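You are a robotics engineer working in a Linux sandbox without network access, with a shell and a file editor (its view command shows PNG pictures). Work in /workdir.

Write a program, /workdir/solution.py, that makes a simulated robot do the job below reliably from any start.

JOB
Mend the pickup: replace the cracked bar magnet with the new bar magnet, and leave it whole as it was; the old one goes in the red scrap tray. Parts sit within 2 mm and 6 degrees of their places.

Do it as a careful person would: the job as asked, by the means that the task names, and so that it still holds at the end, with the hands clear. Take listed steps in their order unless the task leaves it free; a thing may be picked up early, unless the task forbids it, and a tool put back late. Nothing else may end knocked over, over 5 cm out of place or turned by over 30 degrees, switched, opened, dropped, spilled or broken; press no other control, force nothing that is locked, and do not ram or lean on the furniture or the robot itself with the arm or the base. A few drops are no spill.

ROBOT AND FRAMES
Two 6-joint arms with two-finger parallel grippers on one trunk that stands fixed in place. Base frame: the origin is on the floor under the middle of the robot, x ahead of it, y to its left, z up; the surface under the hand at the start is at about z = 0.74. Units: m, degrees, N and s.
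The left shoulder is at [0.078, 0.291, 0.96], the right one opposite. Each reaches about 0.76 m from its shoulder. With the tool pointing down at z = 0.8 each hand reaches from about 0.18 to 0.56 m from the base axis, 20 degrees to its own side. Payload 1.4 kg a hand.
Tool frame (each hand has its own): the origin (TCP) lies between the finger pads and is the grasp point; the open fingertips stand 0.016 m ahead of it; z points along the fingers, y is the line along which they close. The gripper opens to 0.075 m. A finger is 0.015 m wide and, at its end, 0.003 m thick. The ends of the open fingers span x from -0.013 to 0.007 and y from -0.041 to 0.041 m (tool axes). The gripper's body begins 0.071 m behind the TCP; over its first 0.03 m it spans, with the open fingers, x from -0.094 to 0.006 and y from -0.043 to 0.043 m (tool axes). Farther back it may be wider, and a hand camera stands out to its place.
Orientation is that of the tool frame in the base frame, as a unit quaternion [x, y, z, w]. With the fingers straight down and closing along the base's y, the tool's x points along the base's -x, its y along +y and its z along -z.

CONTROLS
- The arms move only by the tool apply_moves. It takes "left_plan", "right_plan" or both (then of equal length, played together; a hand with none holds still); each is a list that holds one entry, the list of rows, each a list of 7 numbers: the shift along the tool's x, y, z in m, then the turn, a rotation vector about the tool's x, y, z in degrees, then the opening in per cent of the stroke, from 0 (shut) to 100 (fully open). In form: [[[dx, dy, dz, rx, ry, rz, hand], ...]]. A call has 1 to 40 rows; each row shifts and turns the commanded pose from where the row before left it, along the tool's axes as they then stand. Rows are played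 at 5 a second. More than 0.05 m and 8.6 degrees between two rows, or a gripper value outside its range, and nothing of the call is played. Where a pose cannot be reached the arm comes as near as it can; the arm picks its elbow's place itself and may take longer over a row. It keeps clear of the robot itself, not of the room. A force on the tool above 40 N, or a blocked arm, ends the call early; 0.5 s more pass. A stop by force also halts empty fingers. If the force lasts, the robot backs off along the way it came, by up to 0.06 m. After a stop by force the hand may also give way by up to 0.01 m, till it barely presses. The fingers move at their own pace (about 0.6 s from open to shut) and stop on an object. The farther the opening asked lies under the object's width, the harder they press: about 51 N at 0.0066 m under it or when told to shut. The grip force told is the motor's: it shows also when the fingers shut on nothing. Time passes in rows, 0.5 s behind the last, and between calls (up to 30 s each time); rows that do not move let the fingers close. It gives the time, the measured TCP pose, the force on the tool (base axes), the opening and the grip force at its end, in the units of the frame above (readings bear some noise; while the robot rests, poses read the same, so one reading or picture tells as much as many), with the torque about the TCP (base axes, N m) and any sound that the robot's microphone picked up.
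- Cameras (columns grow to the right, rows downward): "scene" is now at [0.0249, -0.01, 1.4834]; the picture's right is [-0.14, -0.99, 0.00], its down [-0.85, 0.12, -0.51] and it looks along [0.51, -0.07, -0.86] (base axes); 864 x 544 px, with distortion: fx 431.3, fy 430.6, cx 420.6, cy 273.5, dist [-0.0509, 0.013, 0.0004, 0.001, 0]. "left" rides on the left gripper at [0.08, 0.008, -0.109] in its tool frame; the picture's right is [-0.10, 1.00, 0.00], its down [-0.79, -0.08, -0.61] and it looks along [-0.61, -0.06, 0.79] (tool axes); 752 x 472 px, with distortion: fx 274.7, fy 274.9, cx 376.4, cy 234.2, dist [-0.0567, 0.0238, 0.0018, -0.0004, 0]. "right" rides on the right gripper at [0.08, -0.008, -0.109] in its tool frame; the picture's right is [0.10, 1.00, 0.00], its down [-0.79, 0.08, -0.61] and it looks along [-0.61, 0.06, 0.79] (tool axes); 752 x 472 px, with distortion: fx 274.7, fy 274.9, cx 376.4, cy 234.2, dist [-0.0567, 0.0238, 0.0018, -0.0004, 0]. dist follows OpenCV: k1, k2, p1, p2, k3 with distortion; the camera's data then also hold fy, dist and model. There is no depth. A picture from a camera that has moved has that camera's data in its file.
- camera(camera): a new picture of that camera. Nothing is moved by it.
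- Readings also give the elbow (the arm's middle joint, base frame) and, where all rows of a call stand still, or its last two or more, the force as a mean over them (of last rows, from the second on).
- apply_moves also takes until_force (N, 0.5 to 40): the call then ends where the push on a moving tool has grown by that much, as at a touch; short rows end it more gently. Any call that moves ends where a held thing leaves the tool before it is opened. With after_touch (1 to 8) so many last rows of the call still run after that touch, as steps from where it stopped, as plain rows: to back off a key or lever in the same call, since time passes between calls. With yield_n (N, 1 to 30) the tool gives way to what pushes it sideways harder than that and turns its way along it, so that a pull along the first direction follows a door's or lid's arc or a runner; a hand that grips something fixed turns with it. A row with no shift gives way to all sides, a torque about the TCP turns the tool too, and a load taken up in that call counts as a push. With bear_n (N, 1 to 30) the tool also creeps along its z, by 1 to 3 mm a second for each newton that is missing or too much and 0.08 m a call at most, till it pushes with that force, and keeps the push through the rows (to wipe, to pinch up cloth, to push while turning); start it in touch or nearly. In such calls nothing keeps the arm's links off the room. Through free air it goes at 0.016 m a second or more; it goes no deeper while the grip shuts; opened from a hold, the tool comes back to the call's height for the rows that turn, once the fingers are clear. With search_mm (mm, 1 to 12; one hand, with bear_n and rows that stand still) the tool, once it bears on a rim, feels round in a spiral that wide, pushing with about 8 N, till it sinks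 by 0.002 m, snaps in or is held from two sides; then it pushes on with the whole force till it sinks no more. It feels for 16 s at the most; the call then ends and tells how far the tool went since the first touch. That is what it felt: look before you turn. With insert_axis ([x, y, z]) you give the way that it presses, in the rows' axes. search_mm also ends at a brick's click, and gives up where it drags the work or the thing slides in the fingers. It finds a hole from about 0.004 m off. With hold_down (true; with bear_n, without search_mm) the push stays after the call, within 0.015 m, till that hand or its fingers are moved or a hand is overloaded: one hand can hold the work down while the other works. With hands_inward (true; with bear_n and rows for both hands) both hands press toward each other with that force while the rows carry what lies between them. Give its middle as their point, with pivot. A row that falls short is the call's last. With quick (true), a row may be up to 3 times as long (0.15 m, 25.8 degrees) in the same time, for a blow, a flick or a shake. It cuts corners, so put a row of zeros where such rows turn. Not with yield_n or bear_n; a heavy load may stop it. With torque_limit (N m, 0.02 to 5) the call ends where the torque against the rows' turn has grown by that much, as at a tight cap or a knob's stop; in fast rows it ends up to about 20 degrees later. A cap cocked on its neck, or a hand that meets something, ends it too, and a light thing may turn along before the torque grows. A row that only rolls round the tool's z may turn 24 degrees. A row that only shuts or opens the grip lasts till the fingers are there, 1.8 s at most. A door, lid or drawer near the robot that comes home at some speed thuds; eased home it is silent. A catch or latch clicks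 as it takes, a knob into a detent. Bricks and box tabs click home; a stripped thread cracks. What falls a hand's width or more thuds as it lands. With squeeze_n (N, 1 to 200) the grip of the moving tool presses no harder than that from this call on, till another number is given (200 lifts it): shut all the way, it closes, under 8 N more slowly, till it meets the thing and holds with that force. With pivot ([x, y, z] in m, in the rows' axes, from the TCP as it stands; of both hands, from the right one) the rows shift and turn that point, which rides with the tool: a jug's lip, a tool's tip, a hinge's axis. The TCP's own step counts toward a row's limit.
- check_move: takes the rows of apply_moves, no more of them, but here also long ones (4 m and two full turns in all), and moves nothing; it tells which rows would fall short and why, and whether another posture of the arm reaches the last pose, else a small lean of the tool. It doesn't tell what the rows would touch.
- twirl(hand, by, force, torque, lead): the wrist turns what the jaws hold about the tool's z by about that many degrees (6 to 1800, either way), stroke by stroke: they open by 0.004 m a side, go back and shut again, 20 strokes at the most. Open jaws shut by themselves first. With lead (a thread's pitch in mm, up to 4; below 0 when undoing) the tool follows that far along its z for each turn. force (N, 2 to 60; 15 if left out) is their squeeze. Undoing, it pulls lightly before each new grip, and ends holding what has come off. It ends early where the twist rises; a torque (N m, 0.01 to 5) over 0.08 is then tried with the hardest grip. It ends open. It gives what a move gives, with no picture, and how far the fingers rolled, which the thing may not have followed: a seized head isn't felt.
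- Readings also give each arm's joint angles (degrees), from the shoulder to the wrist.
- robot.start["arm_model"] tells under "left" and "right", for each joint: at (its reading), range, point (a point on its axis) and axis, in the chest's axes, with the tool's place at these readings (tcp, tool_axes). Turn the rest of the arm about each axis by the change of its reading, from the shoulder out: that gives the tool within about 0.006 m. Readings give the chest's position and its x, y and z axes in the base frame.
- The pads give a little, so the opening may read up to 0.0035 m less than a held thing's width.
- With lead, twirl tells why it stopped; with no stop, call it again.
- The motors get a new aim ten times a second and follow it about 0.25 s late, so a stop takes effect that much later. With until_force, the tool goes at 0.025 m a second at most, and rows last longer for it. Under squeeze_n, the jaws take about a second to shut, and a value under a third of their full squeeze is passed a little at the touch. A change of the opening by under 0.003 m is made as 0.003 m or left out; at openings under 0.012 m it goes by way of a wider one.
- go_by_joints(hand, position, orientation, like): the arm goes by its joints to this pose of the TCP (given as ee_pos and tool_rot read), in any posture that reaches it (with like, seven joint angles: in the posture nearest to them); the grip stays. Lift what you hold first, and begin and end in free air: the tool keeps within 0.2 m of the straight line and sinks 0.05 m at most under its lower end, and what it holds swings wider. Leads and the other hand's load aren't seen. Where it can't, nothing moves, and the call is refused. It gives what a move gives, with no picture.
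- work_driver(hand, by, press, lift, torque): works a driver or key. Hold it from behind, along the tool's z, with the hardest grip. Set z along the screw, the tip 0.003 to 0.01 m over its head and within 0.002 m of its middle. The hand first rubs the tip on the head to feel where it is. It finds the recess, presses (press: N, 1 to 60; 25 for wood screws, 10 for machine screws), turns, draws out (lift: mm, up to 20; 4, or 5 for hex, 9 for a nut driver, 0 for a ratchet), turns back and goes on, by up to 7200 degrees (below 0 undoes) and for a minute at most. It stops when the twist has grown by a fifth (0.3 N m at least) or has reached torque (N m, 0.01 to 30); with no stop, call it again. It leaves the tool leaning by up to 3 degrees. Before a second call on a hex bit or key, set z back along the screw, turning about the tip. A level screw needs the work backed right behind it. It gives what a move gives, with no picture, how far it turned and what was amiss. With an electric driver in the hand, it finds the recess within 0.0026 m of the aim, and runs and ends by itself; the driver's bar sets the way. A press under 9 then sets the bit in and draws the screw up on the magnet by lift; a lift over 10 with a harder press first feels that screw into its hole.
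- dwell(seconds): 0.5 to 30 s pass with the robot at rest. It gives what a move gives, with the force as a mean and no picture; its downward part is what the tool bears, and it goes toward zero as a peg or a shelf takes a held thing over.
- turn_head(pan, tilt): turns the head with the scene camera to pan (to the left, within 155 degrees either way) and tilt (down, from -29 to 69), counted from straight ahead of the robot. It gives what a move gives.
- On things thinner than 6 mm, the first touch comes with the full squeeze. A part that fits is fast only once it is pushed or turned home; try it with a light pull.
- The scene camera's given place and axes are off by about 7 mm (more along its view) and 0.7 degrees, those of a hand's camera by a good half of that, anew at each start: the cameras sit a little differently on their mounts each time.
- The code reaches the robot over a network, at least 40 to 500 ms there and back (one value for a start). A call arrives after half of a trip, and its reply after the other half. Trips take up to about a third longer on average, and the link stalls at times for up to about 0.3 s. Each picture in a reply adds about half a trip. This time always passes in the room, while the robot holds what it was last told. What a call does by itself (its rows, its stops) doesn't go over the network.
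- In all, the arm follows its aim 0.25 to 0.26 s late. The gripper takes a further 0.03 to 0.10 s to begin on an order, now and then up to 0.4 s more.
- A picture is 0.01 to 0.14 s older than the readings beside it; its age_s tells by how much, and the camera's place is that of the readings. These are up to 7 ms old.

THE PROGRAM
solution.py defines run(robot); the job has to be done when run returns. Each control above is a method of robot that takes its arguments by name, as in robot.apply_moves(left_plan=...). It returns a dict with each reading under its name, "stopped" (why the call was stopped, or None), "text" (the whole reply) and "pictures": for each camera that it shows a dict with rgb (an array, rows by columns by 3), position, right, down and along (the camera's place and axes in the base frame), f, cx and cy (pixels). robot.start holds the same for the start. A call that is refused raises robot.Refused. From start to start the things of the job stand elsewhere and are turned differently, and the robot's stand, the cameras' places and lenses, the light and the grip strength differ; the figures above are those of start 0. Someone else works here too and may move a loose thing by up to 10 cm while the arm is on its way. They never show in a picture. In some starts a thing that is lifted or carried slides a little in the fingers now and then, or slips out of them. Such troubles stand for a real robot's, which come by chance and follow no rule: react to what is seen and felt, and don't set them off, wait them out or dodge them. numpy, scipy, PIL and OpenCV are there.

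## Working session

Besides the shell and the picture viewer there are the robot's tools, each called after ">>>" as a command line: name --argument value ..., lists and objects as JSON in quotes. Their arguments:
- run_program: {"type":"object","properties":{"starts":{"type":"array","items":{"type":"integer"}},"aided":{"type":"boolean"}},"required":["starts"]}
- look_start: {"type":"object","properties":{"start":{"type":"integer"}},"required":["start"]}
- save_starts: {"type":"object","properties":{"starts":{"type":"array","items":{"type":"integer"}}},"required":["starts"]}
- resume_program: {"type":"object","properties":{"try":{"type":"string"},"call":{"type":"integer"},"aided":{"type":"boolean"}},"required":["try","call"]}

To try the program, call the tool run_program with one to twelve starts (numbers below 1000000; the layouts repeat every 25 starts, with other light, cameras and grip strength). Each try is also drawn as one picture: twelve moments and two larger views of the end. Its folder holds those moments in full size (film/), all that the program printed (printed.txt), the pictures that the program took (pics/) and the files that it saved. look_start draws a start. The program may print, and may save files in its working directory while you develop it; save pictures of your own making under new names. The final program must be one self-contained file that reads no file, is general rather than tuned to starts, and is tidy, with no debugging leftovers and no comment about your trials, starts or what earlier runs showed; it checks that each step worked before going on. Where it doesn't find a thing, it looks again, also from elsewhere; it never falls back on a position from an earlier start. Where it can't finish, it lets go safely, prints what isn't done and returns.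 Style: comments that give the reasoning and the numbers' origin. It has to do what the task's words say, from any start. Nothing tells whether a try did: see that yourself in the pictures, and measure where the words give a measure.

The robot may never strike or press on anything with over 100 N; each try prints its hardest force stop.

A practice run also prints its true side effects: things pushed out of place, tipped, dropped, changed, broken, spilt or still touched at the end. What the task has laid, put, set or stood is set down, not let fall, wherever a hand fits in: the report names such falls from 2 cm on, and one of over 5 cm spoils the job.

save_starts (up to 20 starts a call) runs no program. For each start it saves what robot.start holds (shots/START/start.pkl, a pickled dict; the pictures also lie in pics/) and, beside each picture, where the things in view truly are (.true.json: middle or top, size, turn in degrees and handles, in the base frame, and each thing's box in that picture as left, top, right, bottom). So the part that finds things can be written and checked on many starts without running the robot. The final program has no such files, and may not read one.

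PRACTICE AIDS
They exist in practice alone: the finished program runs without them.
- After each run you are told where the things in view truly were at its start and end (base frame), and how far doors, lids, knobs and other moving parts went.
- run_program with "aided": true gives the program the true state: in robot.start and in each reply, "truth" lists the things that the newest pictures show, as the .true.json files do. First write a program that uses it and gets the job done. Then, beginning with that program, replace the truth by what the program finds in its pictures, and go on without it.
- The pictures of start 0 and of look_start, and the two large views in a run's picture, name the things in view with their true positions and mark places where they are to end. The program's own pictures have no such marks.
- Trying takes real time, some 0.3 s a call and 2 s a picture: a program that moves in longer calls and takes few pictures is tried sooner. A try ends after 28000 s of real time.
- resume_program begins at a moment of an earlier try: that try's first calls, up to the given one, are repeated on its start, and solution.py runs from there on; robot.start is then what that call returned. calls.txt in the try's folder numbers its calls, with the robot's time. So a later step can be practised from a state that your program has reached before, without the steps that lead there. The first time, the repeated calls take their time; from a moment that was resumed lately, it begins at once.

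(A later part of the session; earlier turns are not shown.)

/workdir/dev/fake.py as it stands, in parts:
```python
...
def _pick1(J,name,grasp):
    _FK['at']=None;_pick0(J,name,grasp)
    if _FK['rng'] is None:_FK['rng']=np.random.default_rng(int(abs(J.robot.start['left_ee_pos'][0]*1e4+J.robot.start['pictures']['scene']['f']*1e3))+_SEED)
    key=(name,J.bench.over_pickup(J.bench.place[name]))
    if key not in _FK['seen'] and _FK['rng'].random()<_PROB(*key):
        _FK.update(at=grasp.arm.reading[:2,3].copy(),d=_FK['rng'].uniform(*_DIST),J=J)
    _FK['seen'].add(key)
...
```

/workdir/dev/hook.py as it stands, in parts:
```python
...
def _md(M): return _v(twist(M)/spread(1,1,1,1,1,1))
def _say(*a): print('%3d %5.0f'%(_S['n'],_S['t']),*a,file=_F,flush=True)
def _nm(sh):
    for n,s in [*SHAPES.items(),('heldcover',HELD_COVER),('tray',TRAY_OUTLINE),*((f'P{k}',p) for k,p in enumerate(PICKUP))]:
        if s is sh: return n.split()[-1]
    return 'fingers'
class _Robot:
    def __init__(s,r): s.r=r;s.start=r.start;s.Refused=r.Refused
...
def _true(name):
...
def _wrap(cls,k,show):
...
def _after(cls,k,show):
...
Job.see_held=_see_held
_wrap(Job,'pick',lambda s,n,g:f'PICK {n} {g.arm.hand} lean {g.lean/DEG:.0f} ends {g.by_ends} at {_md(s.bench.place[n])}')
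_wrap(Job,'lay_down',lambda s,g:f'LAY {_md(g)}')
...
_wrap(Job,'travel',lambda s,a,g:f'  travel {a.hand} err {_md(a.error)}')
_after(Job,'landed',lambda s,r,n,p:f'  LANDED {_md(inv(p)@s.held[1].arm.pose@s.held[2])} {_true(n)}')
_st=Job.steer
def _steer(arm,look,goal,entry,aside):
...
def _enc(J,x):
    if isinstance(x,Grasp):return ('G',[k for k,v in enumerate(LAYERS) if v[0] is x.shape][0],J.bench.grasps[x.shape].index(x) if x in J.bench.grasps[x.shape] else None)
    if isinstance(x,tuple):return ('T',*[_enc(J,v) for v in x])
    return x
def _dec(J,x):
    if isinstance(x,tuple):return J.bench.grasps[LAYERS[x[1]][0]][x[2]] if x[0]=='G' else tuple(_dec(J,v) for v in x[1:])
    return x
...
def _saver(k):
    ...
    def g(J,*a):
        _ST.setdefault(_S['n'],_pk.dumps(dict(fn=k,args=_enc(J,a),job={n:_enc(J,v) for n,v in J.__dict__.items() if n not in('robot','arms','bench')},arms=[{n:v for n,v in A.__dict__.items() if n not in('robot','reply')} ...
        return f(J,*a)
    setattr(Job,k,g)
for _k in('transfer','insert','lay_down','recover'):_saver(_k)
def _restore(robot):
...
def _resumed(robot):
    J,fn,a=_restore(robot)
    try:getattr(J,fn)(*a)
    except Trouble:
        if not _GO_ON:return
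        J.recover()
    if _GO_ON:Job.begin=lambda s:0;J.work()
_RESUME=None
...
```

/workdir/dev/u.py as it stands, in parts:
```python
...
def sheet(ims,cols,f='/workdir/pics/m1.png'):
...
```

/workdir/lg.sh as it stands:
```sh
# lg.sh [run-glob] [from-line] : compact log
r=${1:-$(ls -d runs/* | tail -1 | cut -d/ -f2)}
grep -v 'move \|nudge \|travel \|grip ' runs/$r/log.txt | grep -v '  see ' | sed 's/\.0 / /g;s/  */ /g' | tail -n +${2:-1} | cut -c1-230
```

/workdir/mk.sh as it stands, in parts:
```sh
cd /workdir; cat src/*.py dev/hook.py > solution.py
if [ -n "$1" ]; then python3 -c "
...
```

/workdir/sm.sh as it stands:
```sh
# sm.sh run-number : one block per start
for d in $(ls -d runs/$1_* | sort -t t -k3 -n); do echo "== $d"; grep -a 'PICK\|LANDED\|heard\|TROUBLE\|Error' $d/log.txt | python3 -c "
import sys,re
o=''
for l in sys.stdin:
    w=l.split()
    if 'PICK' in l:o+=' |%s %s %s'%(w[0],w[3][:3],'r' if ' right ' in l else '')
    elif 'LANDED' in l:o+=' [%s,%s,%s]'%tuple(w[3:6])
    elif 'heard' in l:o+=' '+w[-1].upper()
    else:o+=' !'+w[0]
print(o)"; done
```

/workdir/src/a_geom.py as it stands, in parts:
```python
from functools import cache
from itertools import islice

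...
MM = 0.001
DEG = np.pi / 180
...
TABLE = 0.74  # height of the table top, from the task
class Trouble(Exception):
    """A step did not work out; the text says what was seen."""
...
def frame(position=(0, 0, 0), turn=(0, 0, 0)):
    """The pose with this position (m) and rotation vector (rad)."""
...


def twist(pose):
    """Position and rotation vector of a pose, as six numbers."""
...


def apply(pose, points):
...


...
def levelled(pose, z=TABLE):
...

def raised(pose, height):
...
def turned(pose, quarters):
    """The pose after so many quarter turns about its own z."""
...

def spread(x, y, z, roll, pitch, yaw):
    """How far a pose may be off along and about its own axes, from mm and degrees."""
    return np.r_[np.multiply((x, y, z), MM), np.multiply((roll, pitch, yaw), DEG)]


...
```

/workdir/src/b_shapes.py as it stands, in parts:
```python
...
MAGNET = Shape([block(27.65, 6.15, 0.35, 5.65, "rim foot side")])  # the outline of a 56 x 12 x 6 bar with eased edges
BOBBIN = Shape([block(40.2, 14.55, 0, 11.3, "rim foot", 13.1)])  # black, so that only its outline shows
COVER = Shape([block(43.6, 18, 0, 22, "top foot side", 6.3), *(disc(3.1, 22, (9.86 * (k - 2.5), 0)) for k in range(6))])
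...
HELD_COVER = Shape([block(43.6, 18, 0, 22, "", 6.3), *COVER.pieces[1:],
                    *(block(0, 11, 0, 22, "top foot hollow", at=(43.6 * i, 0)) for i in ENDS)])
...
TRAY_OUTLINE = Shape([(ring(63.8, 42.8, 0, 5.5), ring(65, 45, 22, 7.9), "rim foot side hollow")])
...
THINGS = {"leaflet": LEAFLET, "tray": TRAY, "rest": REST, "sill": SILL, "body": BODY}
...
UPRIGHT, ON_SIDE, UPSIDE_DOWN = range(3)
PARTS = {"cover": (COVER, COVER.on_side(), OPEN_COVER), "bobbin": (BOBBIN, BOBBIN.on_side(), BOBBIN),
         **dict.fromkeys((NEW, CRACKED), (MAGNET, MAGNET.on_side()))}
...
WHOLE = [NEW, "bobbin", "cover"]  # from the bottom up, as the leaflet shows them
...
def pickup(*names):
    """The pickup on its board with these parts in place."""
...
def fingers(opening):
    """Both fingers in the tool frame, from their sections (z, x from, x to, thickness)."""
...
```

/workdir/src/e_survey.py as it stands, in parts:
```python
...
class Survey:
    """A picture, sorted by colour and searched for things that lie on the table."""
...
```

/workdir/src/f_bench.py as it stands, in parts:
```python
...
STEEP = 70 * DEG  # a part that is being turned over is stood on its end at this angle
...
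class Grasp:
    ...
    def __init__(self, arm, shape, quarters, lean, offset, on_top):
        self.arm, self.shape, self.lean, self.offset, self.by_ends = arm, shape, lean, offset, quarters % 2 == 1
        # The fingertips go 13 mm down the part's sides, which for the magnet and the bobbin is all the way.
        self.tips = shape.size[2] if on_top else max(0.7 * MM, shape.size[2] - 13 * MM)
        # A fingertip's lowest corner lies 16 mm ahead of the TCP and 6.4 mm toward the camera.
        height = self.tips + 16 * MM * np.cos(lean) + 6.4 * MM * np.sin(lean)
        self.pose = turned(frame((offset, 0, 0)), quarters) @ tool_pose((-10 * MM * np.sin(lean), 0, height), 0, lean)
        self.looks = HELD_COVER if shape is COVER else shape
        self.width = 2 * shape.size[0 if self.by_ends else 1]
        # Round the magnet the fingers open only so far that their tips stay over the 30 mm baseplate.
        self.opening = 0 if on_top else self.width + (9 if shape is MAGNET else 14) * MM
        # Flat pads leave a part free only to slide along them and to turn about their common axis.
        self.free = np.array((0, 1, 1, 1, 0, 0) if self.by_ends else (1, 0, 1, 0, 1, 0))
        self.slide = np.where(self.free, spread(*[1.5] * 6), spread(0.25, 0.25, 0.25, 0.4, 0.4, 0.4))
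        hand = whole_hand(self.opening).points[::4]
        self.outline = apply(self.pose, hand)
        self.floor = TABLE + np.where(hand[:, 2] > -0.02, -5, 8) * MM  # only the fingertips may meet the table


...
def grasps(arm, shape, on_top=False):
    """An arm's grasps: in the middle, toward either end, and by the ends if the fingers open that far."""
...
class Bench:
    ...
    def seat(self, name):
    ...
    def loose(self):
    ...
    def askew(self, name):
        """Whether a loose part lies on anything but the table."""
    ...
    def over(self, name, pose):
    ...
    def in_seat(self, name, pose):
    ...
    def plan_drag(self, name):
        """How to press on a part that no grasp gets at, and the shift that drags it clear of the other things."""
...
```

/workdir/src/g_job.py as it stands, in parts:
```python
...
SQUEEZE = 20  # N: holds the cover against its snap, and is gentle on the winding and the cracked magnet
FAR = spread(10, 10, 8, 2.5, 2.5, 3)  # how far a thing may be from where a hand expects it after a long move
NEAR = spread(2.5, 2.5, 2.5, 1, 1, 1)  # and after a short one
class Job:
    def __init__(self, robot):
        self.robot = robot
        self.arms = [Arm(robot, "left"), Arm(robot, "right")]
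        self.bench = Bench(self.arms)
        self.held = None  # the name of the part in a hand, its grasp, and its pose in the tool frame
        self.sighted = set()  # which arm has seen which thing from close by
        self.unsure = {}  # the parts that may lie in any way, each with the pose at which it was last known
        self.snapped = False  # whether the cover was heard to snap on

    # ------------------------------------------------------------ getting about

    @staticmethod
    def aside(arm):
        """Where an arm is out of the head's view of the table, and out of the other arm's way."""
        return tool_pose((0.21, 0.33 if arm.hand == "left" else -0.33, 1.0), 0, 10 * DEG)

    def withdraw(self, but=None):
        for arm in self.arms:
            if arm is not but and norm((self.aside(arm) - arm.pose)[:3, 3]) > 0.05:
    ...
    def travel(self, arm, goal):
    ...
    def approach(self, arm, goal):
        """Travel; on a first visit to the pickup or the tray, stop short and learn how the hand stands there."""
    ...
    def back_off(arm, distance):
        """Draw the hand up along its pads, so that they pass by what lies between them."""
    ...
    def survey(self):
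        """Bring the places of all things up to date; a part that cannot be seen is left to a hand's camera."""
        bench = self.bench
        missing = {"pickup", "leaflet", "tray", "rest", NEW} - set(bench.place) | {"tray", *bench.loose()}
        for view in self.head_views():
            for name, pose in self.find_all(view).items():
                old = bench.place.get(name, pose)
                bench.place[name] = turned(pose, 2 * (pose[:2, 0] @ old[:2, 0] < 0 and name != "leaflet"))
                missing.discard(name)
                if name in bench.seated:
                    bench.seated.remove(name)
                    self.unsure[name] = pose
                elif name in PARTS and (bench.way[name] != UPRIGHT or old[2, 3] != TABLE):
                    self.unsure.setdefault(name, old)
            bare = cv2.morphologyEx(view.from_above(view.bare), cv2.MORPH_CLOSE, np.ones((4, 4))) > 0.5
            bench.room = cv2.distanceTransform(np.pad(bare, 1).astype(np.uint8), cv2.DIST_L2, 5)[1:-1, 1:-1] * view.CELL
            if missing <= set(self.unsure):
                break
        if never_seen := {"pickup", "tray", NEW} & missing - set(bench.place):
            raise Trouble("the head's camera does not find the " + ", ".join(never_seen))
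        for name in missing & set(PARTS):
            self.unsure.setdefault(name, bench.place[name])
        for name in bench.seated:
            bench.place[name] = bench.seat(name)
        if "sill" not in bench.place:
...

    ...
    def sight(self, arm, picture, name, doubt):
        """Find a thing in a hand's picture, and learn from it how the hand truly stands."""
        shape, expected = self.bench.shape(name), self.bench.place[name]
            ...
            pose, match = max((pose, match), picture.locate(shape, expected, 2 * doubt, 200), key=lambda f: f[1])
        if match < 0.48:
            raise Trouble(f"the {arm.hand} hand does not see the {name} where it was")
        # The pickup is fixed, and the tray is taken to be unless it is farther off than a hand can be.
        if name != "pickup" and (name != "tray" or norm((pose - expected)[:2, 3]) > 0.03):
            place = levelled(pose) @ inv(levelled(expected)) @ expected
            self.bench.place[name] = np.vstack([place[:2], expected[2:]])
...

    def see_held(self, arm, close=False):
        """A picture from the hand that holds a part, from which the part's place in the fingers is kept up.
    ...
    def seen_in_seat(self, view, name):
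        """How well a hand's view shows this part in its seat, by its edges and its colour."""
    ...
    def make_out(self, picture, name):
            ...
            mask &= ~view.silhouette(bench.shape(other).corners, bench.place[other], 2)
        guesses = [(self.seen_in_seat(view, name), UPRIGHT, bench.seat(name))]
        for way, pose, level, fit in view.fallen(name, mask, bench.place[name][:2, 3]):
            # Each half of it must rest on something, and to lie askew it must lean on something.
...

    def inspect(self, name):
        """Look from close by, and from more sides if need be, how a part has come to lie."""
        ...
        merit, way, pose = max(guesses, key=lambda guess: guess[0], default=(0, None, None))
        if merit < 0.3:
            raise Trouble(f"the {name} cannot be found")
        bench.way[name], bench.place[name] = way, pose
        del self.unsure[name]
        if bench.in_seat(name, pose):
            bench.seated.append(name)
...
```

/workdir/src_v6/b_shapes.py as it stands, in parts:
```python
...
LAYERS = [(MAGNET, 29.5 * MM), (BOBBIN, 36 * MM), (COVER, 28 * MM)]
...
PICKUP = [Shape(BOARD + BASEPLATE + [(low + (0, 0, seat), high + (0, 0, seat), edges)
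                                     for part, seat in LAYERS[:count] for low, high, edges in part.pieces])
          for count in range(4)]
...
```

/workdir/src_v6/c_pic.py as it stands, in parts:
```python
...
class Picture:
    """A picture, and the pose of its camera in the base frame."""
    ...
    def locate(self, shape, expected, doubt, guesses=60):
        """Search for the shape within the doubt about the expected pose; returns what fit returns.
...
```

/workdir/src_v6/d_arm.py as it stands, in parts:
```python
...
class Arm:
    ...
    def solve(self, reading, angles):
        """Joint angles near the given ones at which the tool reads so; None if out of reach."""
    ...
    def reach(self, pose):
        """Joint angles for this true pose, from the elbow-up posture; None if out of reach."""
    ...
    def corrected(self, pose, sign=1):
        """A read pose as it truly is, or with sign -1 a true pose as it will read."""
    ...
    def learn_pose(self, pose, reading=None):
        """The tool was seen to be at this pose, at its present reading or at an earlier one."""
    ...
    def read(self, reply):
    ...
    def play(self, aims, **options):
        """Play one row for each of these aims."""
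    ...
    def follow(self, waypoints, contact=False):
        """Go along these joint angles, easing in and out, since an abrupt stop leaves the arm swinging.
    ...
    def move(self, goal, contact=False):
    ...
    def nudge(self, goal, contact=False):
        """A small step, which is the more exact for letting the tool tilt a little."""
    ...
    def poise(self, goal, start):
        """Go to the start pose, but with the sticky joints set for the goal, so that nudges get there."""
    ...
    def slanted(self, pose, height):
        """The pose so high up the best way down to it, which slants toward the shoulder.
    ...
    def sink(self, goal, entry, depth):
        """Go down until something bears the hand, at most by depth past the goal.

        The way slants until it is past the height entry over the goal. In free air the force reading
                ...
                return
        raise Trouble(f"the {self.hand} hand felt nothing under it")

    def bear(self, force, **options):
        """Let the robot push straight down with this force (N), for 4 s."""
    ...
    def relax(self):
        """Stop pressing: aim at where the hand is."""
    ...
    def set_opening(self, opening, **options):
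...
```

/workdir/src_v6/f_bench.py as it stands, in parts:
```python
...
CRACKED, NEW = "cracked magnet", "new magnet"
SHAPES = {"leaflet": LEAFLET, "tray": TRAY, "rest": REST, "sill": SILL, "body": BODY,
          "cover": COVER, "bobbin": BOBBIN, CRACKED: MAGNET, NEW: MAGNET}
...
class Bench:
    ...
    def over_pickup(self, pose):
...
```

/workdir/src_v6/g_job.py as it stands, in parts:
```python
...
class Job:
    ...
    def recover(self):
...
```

```bash
cd /workdir; python3 - <<'EOF'
import re
p='src/d_arm.py';s=open(p).read()
s=s.replace('''        """Go down until something bears the hand, at most by depth past the goal.
''','''        """Go down, at most by depth past the goal, until something bears the hand; returns whether it does.
''')
s=s.replace('''                return
        raise Trouble(f"the {self.hand} hand felt nothing under it")
''','''                return True
            if height < -depth:
                break
        return False
''')
open(p,'w').write(s)

p='src/g_job.py';s=open(p).read()
s=s.replace('''        self.snapped = False  # whether the cover was heard to snap on
''','''        self.missed = set()  # the things that a hand has once failed to see
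        self.snapped = False  # whether the cover was heard to snap on
''')
s=s.replace('''                missing.discard(name)
                if name in bench.seated:
                    bench.seated.remove(name)
                    self.unsure[name] = pose
                elif name in PARTS and (bench.way[name] != UPRIGHT or old[2, 3] != TABLE):
                    self.unsure.setdefault(name, old)
''','''                missing.discard(name)
                if name in PARTS and (bench.way[name] != UPRIGHT or old[2, 3] != TABLE):
                    self.doubt(name)
''')
s=s.replace('''            self.unsure.setdefault(name, bench.place[name])
        for name in bench.seated:''','''            self.doubt(name)
        for name in bench.seated:''')
s=s.replace('''    # ------------------------------------------------------------ getting about
''','''    def doubt(self, name):
        """The part is to be looked for before the work goes on."""
        self.unsure.setdefault(name, self.bench.place[name])
        if name in self.bench.seated:
            self.bench.seated.remove(name)

    # ------------------------------------------------------------ getting about
''')
s=s.replace('''        if match < 0.48:
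            raise''','''        if match < 0.48:
            if name in PARTS and name in self.missed:  # it has not merely been moved
                self.doubt(name)
            self.missed.add(name)
            raise''')
s=s.replace('''        guesses = [(self.seen_in_seat(view, name), UPRIGHT, bench.seat(name))]
''','''        free = len(bench.seated) <= WHOLE.index(NEW if name == CRACKED else name)
        guesses = [(free * self.seen_in_seat(view, name), UPRIGHT, bench.seat(name))]
''')
s=s.replace('''        if merit < 0.3:
            raise Trouble(f"the {name} cannot be found")
        bench.way[name], bench.place[name] = way, pose
        del self.unsure[name]
''','''        if merit < 0.3:
            self.unsure[name] = levelled(self.unsure[name]) @ frame((0.1, 0, 0), (0, 0, 2.4))  # next time from elsewhere
            raise Trouble(f"the {name} cannot be found")
        bench.way[name], bench.place[name] = way, aligned(pose, self.unsure.pop(name)) if way != ON_SIDE else pose
''')
s=s.replace('''turned(pose, 2 * (pose[:2, 0] @ old[:2, 0] < 0 and name != "leaflet"))''','''pose if name == "leaflet" else aligned(pose, old)''')
s+='''
    # ------------------------------------------------------------ taking hold

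    @staticmethod
    def steer(arm, look, goal, entry, aside):
        """Line the hand up, to within aside, for passing at the height entry over the pose that look() gives."""
        arm.poise(goal, arm.slanted(raised(goal, entry), 0.024))
        for step in range(14):
            goal = look()
            gate = raised(goal, entry)
            height = arm.pose[2, 3] - gate[2, 3]
            miss = norm((arm.slanted(gate, height) - arm.pose)[:2, 3])
            # A turn about the upright counts by what it does to a part's ends, 30 mm out.
            miss = np.hypot(miss, 0.03 * twist(goal @ inv(arm.pose))[5])
            if MM < height < 0.012 and miss < aside * (1 + step / 12):  # the longer it takes, the less is asked
                return goal
            # Steps that all lead downward keep the joints on one side of their play.
            drop = 9 * MM if miss < 2 * aside else 4 * MM
            arm.nudge(arm.slanted(gate, 0.014 if height < 4 * MM else max(height - drop, min(height, 6 * MM))))
        raise Trouble(f"the {arm.hand} hand does not settle over its goal")

    def reach_for(self, name, grasp):
        """Bring the fingers to their place at a part; returns whether their tips stand on what it lies on."""
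        arm, bench = grasp.arm, self.bench

        def look(doubt=NEAR):
            self.sight(arm, arm.look(), "pickup" if name in bench.seated else name, doubt)
            return bench.place[name] @ grasp.pose

        entry = grasp.shape.size[2] - grasp.tips - 2 * MM  # from there on, the part is between the fingertips
        arm.set_opening(grasp.opening)
        self.approach(arm, raised(bench.place[name] @ grasp.pose, entry + 0.047))
        goal = self.steer(arm, look, look(FAR), entry, 1.8 * MM)
        if grasp.on_top or bench.askew(name):
            arm.sink(goal, entry, 0.015 if grasp.on_top else 0)
            return False
        if grasp.tips < MM and not (name == "bobbin" and name in bench.seated):
            return arm.sink(goal, entry, 8 * MM)
        for _ in range(6):
            arm.nudge(raised(goal, -MM))
            goal = look()
            if -4 * MM < arm.pose[2, 3] - goal[2, 3] < 1.2 * MM:
                break
        return False

    def pick(self, name, grasp):
        arm, bench = grasp.arm, self.bench
        grounded = self.reach_for(name, grasp)
        arm.set_opening(0, squeeze_n=SQUEEZE)
        arm.relax()
        if abs(arm.opening - grasp.width) > 4 * MM:
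            self.doubt(name)
            raise Trouble(f"the fingers missed the {name}")
        if name in bench.seated:
            self.sight(arm, arm.look(), "pickup", NEAR)
        # The pads have centred the part; along them it lies as it was last seen.
        offset = twist(grasp.pose @ inv(arm.pose) @ bench.place[name]) * grasp.free
        doubt = grasp.slide * (2, 2, 1, 1, 1, 1)
        if grounded:  # the fingertips tell its height better than a picture would
            offset[2], doubt[2] = 0, 0.1 * MM
        pose = arm.pose @ inv(grasp.pose) @ frame(offset[:3], offset[3:])
        if name in bench.seated:
            bench.seated.remove(name)
            self.snapped = False
        else:
            pose = arm.look().locate(grasp.looks, pose, doubt, 40)[0]
        self.held = name, grasp, inv(arm.pose) @ pose
        # Straight up until the part is over the pins, 44 mm high; from the table, just off it.
        arm.move(raised(arm.pose, max(0.02, (TABLE + 0.06 - pose[2, 3]) * bench.over("pickup", pose))))
        self.see_held(arm)

    def drag(self, name, press, shift):
        """Pull a part out of a tight corner, with the shut fingers pressed on its top."""
        arm, bench = press.arm, self.bench
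        self.reach_for(name, press)
        bench.place[name] = shift @ bench.place[name]
        self.doubt(name)
        arm.move(shift @ arm.pose, contact=True)
        self.back_off(arm, 0.03)

    # ------------------------------------------------------------ putting down

    def let_go(self):
        name, grasp, hold = self.held
        arm = grasp.arm
        arm.relax()
        self.bench.place[name] = levelled(arm.pose @ hold)
        arm.set_opening(grasp.opening)
        self.held = None
        self.back_off(arm, grasp.shape.size[2] + 0.02)

    def lay_down(self, goal):
        """Set the held part down on the table or in the tray; from a tilted goal it comes to lie the other way up."""
        name, grasp, _ = self.held
        arm, bench, scrap = grasp.arm, self.bench, self.bench.over("tray", goal)
        if scrap:
            within = inv(bench.place["tray"]) @ goal
            self.approach(arm, raised(goal, 0.045) @ inv(self.held[2]))
            self.sight(arm, self.see_held(arm), "tray", FAR)
            goal = bench.place["tray"] @ within
            arm.move(raised(goal, 0.02) @ inv(self.held[2]))
        else:
            self.travel(arm, raised(goal, 0.02) @ inv(self.held[2]))
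            self.see_held(arm)
        tool = goal @ inv(self.held[2])
        arm.poise(tool, raised(tool, 0.01))
        if not arm.sink(tool, 8 * MM, 0.025):
            raise Trouble(f"nothing bears the {name}")
        if goal[2, 2] < 0:
            self.lean_over(arm, goal)
        self.let_go()
        if goal[2, 2] < 0.99:
            return self.doubt(name)
        bench.place[name][2, 3] = goal[2, 3]
        self.sight(arm, arm.look(), name, FAR)
        if scrap and bench.over("tray", bench.place[name]):
            del bench.place[name]

    def lean_over(self, arm, goal):
        """Lay a part that stands on its end down toward the hand; it swivels between the loosened pads."""
        _, grasp, hold = self.held
        start, corners = arm.pose, apply(arm.pose @ hold, grasp.shape.corners)
        foot, pads = corners[corners[:, 2].argmin()], apply(start, np.array([0, 0, 8 * MM]))
        axis = np.cross((0, 0, 1), goal[:3, 2])
        axis /= norm(axis)
        way = [arm.angles]
        for share in np.linspace(0.1, 1, 10):
            # The hand rises by half the angle meanwhile, which keeps the gripper's body off the table.
            swing, rise = (frame(turn=axis * share * angle) for angle in (STEEP - 4 * DEG, -STEEP / 2))
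            pose = frame(foot + apply(swing, pads - foot)) @ rise @ frame(-pads) @ start
            way.append(arm.solve(arm.corrected(pose, -1), way[-1]))
            if way[-1] is None:
                raise Trouble(f"the {arm.hand} arm does not reach far enough to turn the part over")
        arm.set_opening(0, squeeze_n=3)
        arm.follow(way[1:], contact=True)

    def insert(self, seat):
        """Lower the held part into its seat in the pickup."""
        name, grasp, _ = self.held
        arm, bench = grasp.arm, self.bench
        # How high over its seat a part first meets what guides it: the spacers, the pins, the bobbin.
        entry = {MAGNET: 4.5 * MM, BOBBIN: 8 * MM, COVER: 18.6 * MM}[grasp.shape]
        # How likely the part fits at each spot round where it seems to; the hold is known least lengthwise.
        spots = np.mgrid[-4:4.1:0.2, -4:4.1:0.2].transpose(1, 2, 0) * MM
        chance = (1 + ((spots / (0.9 * MM, 0.5 * MM)) ** 2).sum(2) / 3) ** -2.5

        def look(doubt=NEAR):
            self.sight(arm, self.see_held(arm, doubt is NEAR), "pickup", doubt)
            spot = spots.reshape(-1, 2)[cv2.GaussianBlur(chance, (0, 0), 3).argmax()]
            return seat @ frame((*spot, 0)) @ inv(self.held[2])

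        self.approach(arm, raised(seat, entry + 0.035) @ inv(self.held[2]))
        for _ in range(8):
            arm.sink(self.steer(arm, look, look(FAR), entry, 0.6 * MM), entry, 0.015)
            picture = arm.look()
            picture.in_front.append((grasp.shape, arm.pose @ self.held[2], 1.5 * MM))
            self.sight(arm, picture, "pickup", NEAR)
            landed = (inv(seat) @ arm.pose @ self.held[2])[:3, 3]
            if landed[2] < (2 if grasp.shape is MAGNET else 4) * MM and (name != "cover" or self.press_home(arm)):
                break
            chance *= 1 - 0.85 * np.exp(-(norm(spots - landed[:2], axis=2) / (0.8 * MM)) ** 4)
            arm.move(raised(arm.pose, entry + 0.028 - landed[2]))
        else:
            raise Trouble(f"the {name} does not go into its seat")
        self.let_go()
        bench.seated.append(name)
        bench.place[name] = seat
        picture = arm.look()
        self.sight(arm, picture, "pickup", 2 * NEAR)
        if self.seen_in_seat(Survey(picture), name) < 0.45:
            self.doubt(name)

    def press_home(self, arm):
        """Push the cover down ever harder; returns whether it was heard to snap on."""
        for force in 14, 18, 22, 26, 30:  # push fits take up to 30 N
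            arm.bear(force, squeeze_n=2 * SQUEEZE)
            self.snapped = "snap" in arm.reply["text"]
            if self.snapped:
                break
        arm.bear(1, squeeze_n=SQUEEZE)  # in the harder grip the cover's walls would pinch the bobbin
        return self.snapped

    # ------------------------------------------------------------ the order of work

    def next_move(self):
        """The part to move next and where to, or None when all is done."""
        bench, seated = self.bench, self.bench.seated
        in_the_way = [name for name in bench.loose() if bench.askew(name) or name == CRACKED]
        if in_the_way or seated != WHOLE[:len(seated)]:
            name = (in_the_way or seated)[-1]
            return name, "tray" if name == CRACKED else "table"
        if seated == WHOLE:
            return None if self.snapped else ("cover", "pickup")
        name = WHOLE[len(seated)]
        return name, "pickup" if bench.way[name] == UPRIGHT else "upright"

    def transfer(self, name, target):
        plan = self.bench.plan(name, target)
        if plan is None:
            return self.drag(name, *self.bench.plan_drag(name))
        grasp, goal = plan
        self.pick(name, grasp)
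        if self.bench.in_seat(name, goal):
            self.insert(goal)
        else:
            self.lay_down(goal)

    def begin(self):
        """Take the arms aside, survey the table, and learn from the first pictures how the hands stand."""
        pictures = [Picture(self.robot.start["pictures"][arm.hand], arm.pose @ arm.mount) for arm in self.arms]
        starts = [arm.reading for arm in self.arms]
        for arm in self.arms:
            arm.follow([arm.reach(self.aside(arm))])
        self.survey()
        shape, place = self.bench.shape("pickup"), self.bench.place["pickup"]
        for arm, picture, start in zip(self.arms, pictures, starts):
            picture.in_front = [(fingers(arm.opening), start, 2 * MM)]
            pose, match = picture.locate(shape, place, spread(20, 20, 20, 3.5, 3.5, 3.5), 120)
            if match > 0.6:
                arm.learn_pose(place @ inv(pose) @ start, start)

    def take_stock(self):
        """Empty the hands, take them aside and look over the table anew."""
        if self.held:
            name, grasp, hold = self.held
            grasp.arm.play([grasp.arm.aim] * 4)  # time for empty fingers to shut
            self.bench.place[name] = levelled(grasp.arm.pose @ hold)
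            if abs(grasp.arm.opening - grasp.width) > 4.5 * MM:
                self.held = None
                self.doubt(name)
            elif plan := self.bench.plan(name, "table", grasp):
                self.lay_down(plan[1])
            else:
                self.release()
        for arm in self.arms:
            if arm.pose[2, 3] < TABLE + 0.08:
                arm.set_opening(arm.opening + 4 * MM)
                self.back_off(arm, TABLE + 0.1 - arm.pose[2, 3])
        self.withdraw()
        self.survey()

    def release(self):
        """Lower the held part where it is until something bears it, and let it go."""
        name, grasp, _ = self.held
        grasp.arm.sink(grasp.arm.pose, 2 * MM, grasp.arm.pose[2, 3] - TABLE)
        self.let_go()
        self.doubt(name)

    def work(self):
        """Go on until a last look finds nothing left to do, or until there has been too much trouble."""
        first, troubles, checked = self.begin, [], False
        for _ in range(50):  # a job without mishaps takes about ten rounds
            try:
                if first:
                    first()
                    first = None
                elif self.unsure:
                    self.inspect(next(iter(self.unsure)))
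                elif move := self.next_move():
                    checked = False
                    self.transfer(*move)
                elif not checked:
                    first, checked = self.take_stock, True
                else:
                    return print("Done: the new magnet is in the pickup, and the cracked one is in the scrap tray.")
            except (Trouble, self.robot.Refused) as trouble:
                troubles.append(str(trouble))
                first = self.take_stock
                if len(troubles) > 12:
                    break
        self.give_up(troubles)

    def give_up(self, troubles):
        bench = self.bench
        with suppress(Trouble, self.robot.Refused):
            if self.held:
                self.release()
            self.withdraw()
        undone = {"the cracked magnet is not in the scrap tray": CRACKED in [*bench.place, *bench.seated],
                  "the new magnet is not in the pickup": NEW not in bench.seated,
                  "the pickup is not put together again": not self.snapped or bench.seated != WHOLE}
        print("Not finished:", "; ".join([text for text in undone if undone[text]] + troubles[-1:]))


def run(robot):
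    Job(robot).work()
'''
open(p,'w').write(s)

p='src/a_geom.py';s=open(p).read()
s=s.replace("from functools import cache\n","from contextlib import suppress\nfrom functools import cache\n")
s=s.replace('''def spread(''','''def aligned(pose, other):
    """The pose of a thing that looks the same from both ends, turned so that it heads like the other."""
    return turned(pose, 2 * (pose[:2, 0] @ other[:2, 0] < 0))


def spread(''')
open(p,'w').write(s)
p='src/f_bench.py';s=open(p).read()
s=s.replace('''        self.arm, self.shape, self.lean, self.offset, self.by_ends = arm, shape, lean, offset, quarters % 2 == 1
''','''        self.arm, self.shape, self.lean, self.offset, self.on_top = arm, shape, lean, offset, on_top
        self.by_ends = quarters % 2 == 1
''')
open(p,'w').write(s)

# hook
p='dev/hook.py';s=open(p).read()
s=s.replace('''    for n,s in [*SHAPES.items(),('heldcover',HELD_COVER),('tray',TRAY_OUTLINE),*((f'P{k}',p) for k,p in enumerate(PICKUP))]:
        if s is sh: return n.split()[-1]
    return 'fingers'
''','''    for n,s in [*THINGS.items(),*((n.split()[-1]+('','/side','/down')[k],p) for n,v in PARTS.items() for k,p in enumerate(v)),('heldcover',HELD_COVER),('tray',TRAY_OUTLINE)]:
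        if s is sh: return n
    return 'P%d'%{18:0,19:1,20:2,27:3}.get(len(sh.pieces)+3,9) if abs(sh.size[0]-.07)<1e-4 else 'fingers'
''')
s=s.replace('''_after(Job,'landed',lambda s,r,n,p:f'  LANDED {_md(inv(p)@s.held[1].arm.pose@s.held[2])} {_true(n)}')
''','''_sg=Job.sight
def _sight(J,arm,p,n,d):
    import sys
    _sg(J,arm,p,n,d)
    f=sys._getframe(1)
    if f.f_code.co_name=='insert' and J.held:_say(f'  LANDED {_md(inv(f.f_locals["seat"])@arm.pose@J.held[2])} {_true(J.held[0])}')
Job.sight=_sight
def _quiet(cls,k):
    f=getattr(cls,k)
    def g(*a):
        q=_S.get('quiet');_S['quiet']=1
        try:return f(*a)
        finally:_S['quiet']=q
    setattr(cls,k,g)
_quiet(Job,'make_out');_quiet(Job,'seen_in_seat')
_after(Job,'make_out',lambda s,r,p,n:f'MADE OUT {n} merit {r[0]:.2f} way {r[1]} {_md(r[2])} {_true(n)}')
_after(Job,'seen_in_seat',lambda s,r,p,n:f'  in seat {n} {r:.2f}')
_wrap(Job,'drag',lambda s,n,g,sh:f'DRAG {n} {g.arm.hand} lean {g.lean/DEG:.0f} by {_md(sh)}')
_wrap(Job,'lean_over',lambda s,a,g:'LEAN OVER')
_wrap(Job,'inspect',lambda s,n:f'INSPECT {n} {_md(s.bench.place[n])}')
_wrap(Job,'transfer',lambda s,n,t:f'TRANSFER {n} -> {t}')
''')
s=s.replace("ends {g.by_ends} at","ends {g.by_ends} off {g.offset/MM:.0f} way {s.bench.way[n]} at")
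s=s.replace('''    if isinstance(x,Grasp):return ('G',[k for k,v in enumerate(LAYERS) if v[0] is x.shape][0],J.bench.grasps[x.shape].index(x) if x in J.bench.grasps[x.shape] else None)
''','''    if isinstance(x,Grasp):return ('G',J.arms.index(x.arm),[(n,k) for n,v in PARTS.items() for k,p in enumerate(v) if p is x.shape][0],grasps(x.arm,x.shape,False).index(x))
''')
s=s.replace("J.bench.grasps[LAYERS[x[1]][0]][x[2]] if","grasps(J.arms[x[1]],PARTS[x[2][0]][x[2][1]],False)[x[3]] if")
s=s.replace("for _k in('transfer','insert','lay_down','recover')","for _k in('transfer','insert','lay_down','take_stock','inspect')")
s=s.replace("        J.recover()\n    if _GO_ON:Job.begin=lambda s:0;J.work()","        Job.begin=Job.take_stock;return J.work()\n    if _GO_ON:Job.begin=lambda s:0;J.work()")
s=s.replace("(v.astype(np.float16) if n=='room' else v)","(v.astype(np.float16) if n=='room' and v is not None else v)")
open(p,'w').write(s)
p='dev/fake.py';s=open(p).read()
s=s.replace("J.bench.over_pickup(J.bench.place[name])","J.bench.over('pickup',J.bench.place[name])")
open(p,'w').write(s)
EOF
python3 - <<'EOF'
exec(open('/workdir/dev/u.py').read())
print([len(pickup(*WHOLE[:k]).pieces) for k in range(4)])
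EOF
grep -h LANDED runs/04[0-9]_*/log.txt | wc -l; sh lg.sh 049_start55 | tail -30
```

```text
[15, 16, 17, 24]
112
253 541 PICK cover left lean 10 ends False at 434.6 359.3 740 -0 -0 -90.7
264 565 steer 2.5 -0.4 h21 y3 | 3.9 -0.1 h13 y-0.2 | 2.8 -1.2 h11 y-0.2 | 1.3 -0.8 h8 y-0.1 m0.84 tilt -0.8 2.6 elbow 106
271 577 INSERT
287 605 steer -7.8 0.1 h23 y0.6 | 1.3 -0.2 h15 y-0.3 | 2 -0.2 h12 y0 | 1.7 0 h10 y0.1 | 1.1 0 h6 y0.2 | 1.1 0.1 h5 y0.1 | 0.1 0.2 h4 y0.1 m0.83 tilt 0.8 0.4 elbow 53
293 617 LANDED -1.5 3.9 7 -1.9 1.2 0.2 TRUE 549 181 z 47 yaw -90 tilt 2.0
307 639 steer -8 4 h21 y0.2 | 0 0.4 h14 y0.2 | 4.7 0.2 h9 y0.1 | 2.7 -1.3 h4 y0.1 | -0.9 0.7 h5 y0.1 | -0.5 0.4 h4 y-0.2 m0.83 tilt 0.4 1.9 elbow 50
309 642 LANDED 1.2 3.1 22.7 -1.3 0.2 0.2 TRUE 548 179 z 62 yaw -90 tilt 1.0
340 690 TROUBLE the left hand does not settle over its goal
340 690 steer -8.6 1.2 h22 y-0.2 | 1.8 0.7 h16 y-0 | 2.7 -0.1 h10 y-0.1 | 2 -1.2 h4 y-0.3 | -0.7 1 h0 y0.4 | -6.3 0.9 h8 y-0.1 | -2.7 0.4 h9 y-0.2 | 1.6 -0.2 h13 y0.1 | 1.2 -1.1 h13 y-0 | 1.2 -0.9 h9 y0.2 | 6.2 -0.3 h1 y-0.2 | -2.
341 691 LAY 550 400 740 -0 -0 -93.7
356 728 ODD 
356 728 SURVEY body 0 0 0; pickup 558 192 -90; leaflet 682 288 -90; tray 569 -101 -89; rest 485 19 -90; new magnet 558 192 -90; cracked magnet 572 -100 0; bobbin 558 192 -90; cover 560 406 -95; sill 565 192 -90
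356 728 PICK cover left lean 10 ends False at 559.8 406 740 -0 -0 -94.6
365 751 steer -1.2 0 h19 y0.4 | 2.4 0.5 h16 y0.1 | 1.9 0.3 h11 y-0 m0.93 tilt 0 0.2 elbow 57
379 777 TROUBLE the fingers missed the cover
381 787 left hand out of reach, approached as far as the arm can: row 27 (row 27: the arm would meet the robot's body; short by 0.005 m and 1 degrees)
381 787 TROUBLE the left arm stopped: out of reach
383 788 ODD 
383 788 SURVEY body 0 0 0; pickup 558 192 -90; leaflet 682 287 -90; tray 569 -101 -89; rest 485 19 -90; new magnet 558 192 -90; cracked magnet 572 -100 0; bobbin 558 192 -90; cover 541 401 -94; sill 565 192 -90
383 788 PICK cover left lean 10 ends False at 541.4 400.7 740 -0 -0 -94.0
392 811 steer -9.3 0.2 h17 y0.2 | -0.2 0.4 h17 y0.2 | 0.7 0.3 h8 y-0 m0.91 tilt 0.2 -0.1 elbow 70
399 822 INSERT
414 849 steer -2.1 1.3 h24 y0 | -0.3 0.5 h18 y-0 | 1.5 -1.1 h2 y-0 | 2.2 -0.9 h20 y0.3 | -2.9 -0 h12 y-0.3 | 0.2 0.7 h10 y0 m0.84 tilt -0.1 1.3 elbow 46
421 863 LANDED 0.3 0.8 1.4 -0.1 -0.8 -0.1 TRUE 546 180 z 41 yaw -90 tilt 1.0
424 878 heard: snap
430 897 left hand out of reach, approached as far as the arm can: row 27 (row 27: the arm would meet the robot's body; short by 0.003 m and 1 degrees)
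430 897 TROUBLE the left arm stopped: out of reach
433 901 ODD 
433 901 SURVEY body 0 0 0; pickup 558 192 -90; leaflet 682 287 -90; tray 570 -101 -89; rest 485 19 -90; new magnet 558 192 -90; cracked magnet 572 -100 0; bobbin 558 192 -90; cover 558 192 -90; sill 565 192 -90
433 901 END cpu 65
```

```bash
cd /workdir; sed -i "s/'P%d'%{18:0,19:1,20:2,27:3}.get(len(sh.pieces)+3,9)/'P%d'%{15:0,16:1,17:2,24:3}.get(len(sh.pieces),9)/" dev/hook.py; sh lg.sh 049_start55 | tail -38 | head -9; sh sm.sh 049; sh sm.sh 047; grep -a -B3 -A1 'out of reach,' runs/049_start55/log.txt | cut -c1-200; grep -ac 'out of reach,' runs/049*/log.txt
```

```text
207 431 steer 2.7 -0.4 h23 y-0 | -1.2 0.1 h13 y-0 | -0.5 0.2 h6 y0 m0.84 tilt -0.2 2.6 elbow 95
214 443 INSERT
223 460 steer -1.2 -0.9 h25 y0.1 | -0.8 1.1 h15 y0.3 | -0.2 0.6 h7 y-0 m0.83 tilt 0.4 1 elbow 49
231 477 LANDED 1.7 1.7 0.8 -0.2 0.3 -0.1 TRUE 547 178 z 41 yaw -90 tilt 0.0
236 499 LAY 430 360 740 -0 -0 -90.9
240 510 SLID 0.1 0 0.6 0 -1.1 -0.2 0.79 TRUE 418 345 z 27 yaw -91 tilt 2.0
253 541 ODD 
253 541 SURVEY body 0 0 0; pickup 558 192 -90; leaflet 682 288 -90; tray 569 -101 -89; rest 485 19 -90; new magnet 558 192 -90; cracked magnet 572 -100 0; bobbin 558 192 -90; cover 435 359 -91; sill 565 192 -90
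253 541 PICK cover left lean 10 ends False at 434.6 359.3 740 -0 -0 -90.7
== runs/049_start50
 |4 cov  POP |37 bob  |66 cra  |94 cra r |123 new  [-0.0,0.1,-0.5] |162 bob  [0.2,0.8,5.9] [0.7,0.6,0.4] |217 cov  [1.7,4.4,20.1] [0.0,0.4,1.7] SNAP
== runs/049_start51
 |4 cov  POP |37 bob  |64 cra  |94 cra r |127 new  [-0.1,0.5,0.1] |165 bob  [-0.0,-0.4,-0.6] |205 cov  [-0.2,0.7,0.4] SNAP
== runs/049_start52
 |4 cov  POP |37 bob  |66 cra  |93 cra r |127 new  [-0.6,0.7,-0.4] |159 bob  [0.4,0.1,-0.4] |193 cov  [0.2,0.4,0.5] SNAP
== runs/049_start53
 |4 cov  POP |37 bob  |65 cra  |94 cra r |127 new  [-0.2,-0.2,-0.1] |160 bob  [-0.2,0.8,0.2] |198 cov  [-0.2,-0.2,0.7] SNAP
== runs/049_start54
 |4 cov  POP |34 bob  |65 cra  |93 cra r |131 new  [-0.3,0.4,0.2] |166 bob  [0.0,0.0,-0.2] |204 cov  [0.1,0.1,1.2] SNAP
== runs/049_start55
 |4 cov  POP |37 bob  |69 cra  |98 cra r |128 new  [0.2,0.5,0.3] |161 bob  [0.0,-0.7,-0.3] |198 cov  [1.7,1.7,0.8] |253 cov  [-1.5,3.9,7.0] [1.2,3.1,22.7] !340 |356 cov  !379 !381 |383 cov  [0.3,0.8,1.4] SNAP !430
== runs/049_start56
 |4 cov  POP |34 bob  |63 cra  |90 cra r |121 new  !126 |130 new  [0.7,-0.1,-0.6] |164 bob  [0.2,0.5,-0.2] |199 cov  [0.1,0.4,0.8] SNAP
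== runs/049_start57
 |4 cov  POP !19 !28 !34 !40 !46 !52
== runs/049_start58
 |4 cov  POP |36 bob  |66 cra r |109 cra r |139 new  [-0.0,-0.4,0.0] |175 bob  [1.0,-0.5,-1.7] |217 cov  [0.1,1.3,18.9] [0.3,0.4,0.5] SNAP
== runs/049_start59
 |4 cov  POP |33 bob  |60 cra  |90 cra r |119 new r |149 new  [0.4,0.5,-0.5] |182 bob  [0.8,-0.1,-0.1] |223 cov  [-0.3,0.1,0.8] SNAP
== runs/049_start60
 |4 cov  POP |38 bob  |70 cra  |98 cra r |131 new  [0.6,-0.3,0.6] |169 bob  [-0.2,0.6,0.2] |207 cov  [-0.4,0.4,0.8] SNAP
== runs/049_start74
 |4 cov  POP |34 bob  |62 cra  |92 cra r |123 new  [-0.8,0.2,-0.2] |157 bob  !160 |164 bob r |192 bob  [1.5,0.1,-1.9] |226 cov  [0.6,0.3,0.6] SNAP
== runs/047_start49

379   777 TROUBLE the fingers missed the cover
380   780     move    0.0   0.0  80.6 |  -0.0   0.0   0.0  left  35.5   8.8  73.1 |   1.7  -7.8  -1.6  F   2.1   1.3  -0.3
380   780   travel left err   9.2  15.9   7.0  -0.8   1.1   1.6
381   787     left hand out of reach, approached as far as the arm can: row 27 (row 27: the arm would meet the robot's body; short by 0.005 m and 1.0 degrees)
381   787 TROUBLE the left arm stopped: out of reach
--
428   890     move    0.0   0.0  42.0 |   0.0   0.0  -0.0  left   0.2  -0.3  12.4 |   0.2   0.4  -0.0  F   1.5  -0.5  -0.3
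429   890       see P3      0.84   0.7  -0.3   1.3   0.2  -0.4  -0.1
429   890   travel left err  13.5  15.2  -1.8   0.1   1.5   1.9
430   897     left hand out of reach, approached as far as the arm can: row 27 (row 27: the arm would meet the robot's body; short by 0.003 m and 1.0 degrees)
430   897 TROUBLE the left arm stopped: out of reach
runs/049_start50/log.txt:0
runs/049_start51/log.txt:0
runs/049_start52/log.txt:0
runs/049_start53/log.txt:0
runs/049_start54/log.txt:0
runs/049_start55/log.txt:2
runs/049_start56/log.txt:0
runs/049_start57/log.txt:0
runs/049_start58/log.txt:0
runs/049_start59/log.txt:0
runs/049_start60/log.txt:0
runs/049_start74/log.txt:0grep: runs/047_start49/log.txt: No such file or directory
```

```bash
cd /workdir; awk '$1>=356 && $1<=384' runs/049_start55/log.txt | cut -c1-170; sed -n '377,383p' runs/049_start55/calls.txt | cut -c1-300
```

```text
356   728 ODD 
356   728 SURVEY body 0 0 0; pickup 558 192 -90; leaflet 682 288 -90; tray 569 -101 -89; rest 485 19 -90; new magnet 558 192 -90; cracked magnet 572 -100 0; bobbin 558 19
356   728 PICK cover left lean 10 ends False at 559.8 406.0 740.0  -0.0  -0.0 -94.6
357   734   grip 50.0 -> 49.8
357   734   travel left err   9.7  15.6  -1.9  -0.4   1.8   1.6
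359   742       see cover   0.93  -1.4  -4.7  -1.2  -0.1   0.4  -0.3
362   748     nudge  -2.8  -0.6  -9.0 |   0.1  -0.6  -0.4  left  -4.7  -1.6  -5.2 |  -0.2   0.0   0.0  F   1.7   0.4   0.3
364   751     nudge  -6.2  -1.8  -9.0 |  -0.1   0.0  -0.1  left  -3.7   1.8  -3.7 |   0.1  -0.4   0.2  F  -1.9  -1.0   0.3
365   751   steer -1.2 0.0 h19 y0.4 | 2.4 0.5 h16 y0.1 | 1.9 0.3 h11 y-0.0  m0.93 tilt   0.0   0.2 elbow 57
366   754     nudge  -6.5  -1.6 -22.6 |  -0.0  -0.2   0.0  left -11.3  -2.5 -13.9 |  -0.3   0.7   0.2  F   0.5   0.5   3.7
367   754       see cover   0.94  -0.4  -0.1  -0.8   0.1   0.1  -0.1
368   757     nudge -11.4  -2.2 -14.8 |  -0.2   0.7   0.1  left -11.2  -2.3 -13.0 |  -0.2   0.8   0.2  F   0.5  -0.4   9.2
369   757       see cover   0.93  -0.2  -0.2  -1.8   0.1  -0.0   0.1
370   760     nudge -11.4  -2.1 -14.7 |  -0.2   0.7   0.3  left -10.8  -2.0 -13.9 |  -0.3   1.0   0.1  F  -0.9   0.1  12.0
371   760       see cover   0.92   0.1  -0.5  -0.9  -0.1  -0.0   0.1
372   763     nudge -11.2  -2.0 -14.8 |  -0.3   1.1   0.3  left -10.9  -2.0 -13.6 |  -0.4   1.5   0.4  F   1.6   0.5  16.3
373   763       see cover   0.90   0.1  -0.2  -1.2  -0.0  -0.1  -0.1
374   766     nudge -11.1  -2.1 -14.9 |  -0.5   1.6   0.2  left -10.7  -2.2 -14.0 |  -0.5   1.9  -0.1  F   0.7   1.4  22.3
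375   766       see cover   0.87  -0.0  -0.4  -1.1  -0.2  -0.0   0.2
376   769     nudge -10.9  -2.1 -15.1 |  -0.5   2.1   0.1  left  -8.8  -1.6 -13.0 |  -0.7   2.2   0.1  F   0.8   0.7  25.9
377   769       see cover   0.87   0.6  -2.1  -2.3  -0.2   0.1  -0.1
378   775   grip 0.0 -> 0.5
379   777 TROUBLE the fingers missed the cover
380   780     move    0.0   0.0  80.6 |  -0.0   0.0   0.0  left  35.5   8.8  73.1 |   1.7  -7.8  -1.6  F   2.1   1.3  -0.3
380   780   travel left err   9.2  15.9   7.0  -0.8   1.1   1.6
381   787     left hand out of reach, approached as far as the arm can: row 27 (row 27: the arm would meet the robot's body; short by 0.005 m and 1.0 degrees)
381   787 TROUBLE the left arm stopped: out of reach
383   788 ODD 
383   788 SURVEY body 0 0 0; pickup 558 192 -90; leaflet 682 287 -90; tray 569 -101 -89; rest 485 19 -90; new magnet 558 192 -90; cracked magnet 572 -100 0; bobbin 558 19
383   788 PICK cover left lean 10 ends False at 541.4 400.7 740.0  -0.0  -0.0 -94.0
384   794   grip 50.0 -> 50.2
384   794   travel left err   9.2  15.9   7.0  -0.8   1.1   1.6
377 769.6 s camera
378 775.0 s apply_moves
379 777.2 s apply_moves
380 780.3 s apply_moves
381 786.7 s apply_moves
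382 788.1 s turn_head
383 788.4 s camera
```

```bash
cd /workdir; ls runs/049_start55/ runs/049_start55/film | head -40; ls runs/049_start55/pics | awk -F_ '$1>350 && $1<395' | grep png
```

```text
runs/049_start55/:
calls.txt
film
film.png
fits.pkl
log.txt
pics
printed.txt
solution.py
states.pkl
truth.pkl

runs/049_start55/film:
00_0s.png
01_33s.png
02_70s.png
03_108s.png
04_163s.png
05_242s.png
06_339s.png
07_477s.png
08_636s.png
09_729s.png
10_830s.png
11_902s.png
351_left.png
353_left.png
355_left.png
357_left.png
359_left.png
361_left.png
363_left.png
365_left.png
367_left.png
369_left.png
371_left.png
373_left.png
376_left.png
378_left.png
380_left.png
382_left.png
384_left.png
386_left.png
391_left.png
```

```bash
cd /workdir; python3 - <<'EOF'
exec(open('/workdir/dev/u.py').read())
import glob
R='runs/049_start55/'
fs=sorted(glob.glob(R+'pics/*scene.png'));print(fs)
ims=[cv2.imread(f)[:,:,::-1] for f in [R+'film/09_729s.png',R+'pics/351_left.png',R+'pics/363_left.png',R+'pics/371_left.png']]
sheet([cv2.resize(m,(752,472)) for m in ims],2)
EOF
```

```text
['runs/049_start55/pics/000_scene.png', 'runs/049_start55/pics/006_scene.png', 'runs/049_start55/pics/296_scene.png', 'runs/049_start55/pics/404_scene.png', 'runs/049_start55/pics/432_scene.png', 'runs/049_start55/pics/484_scene.png']
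```

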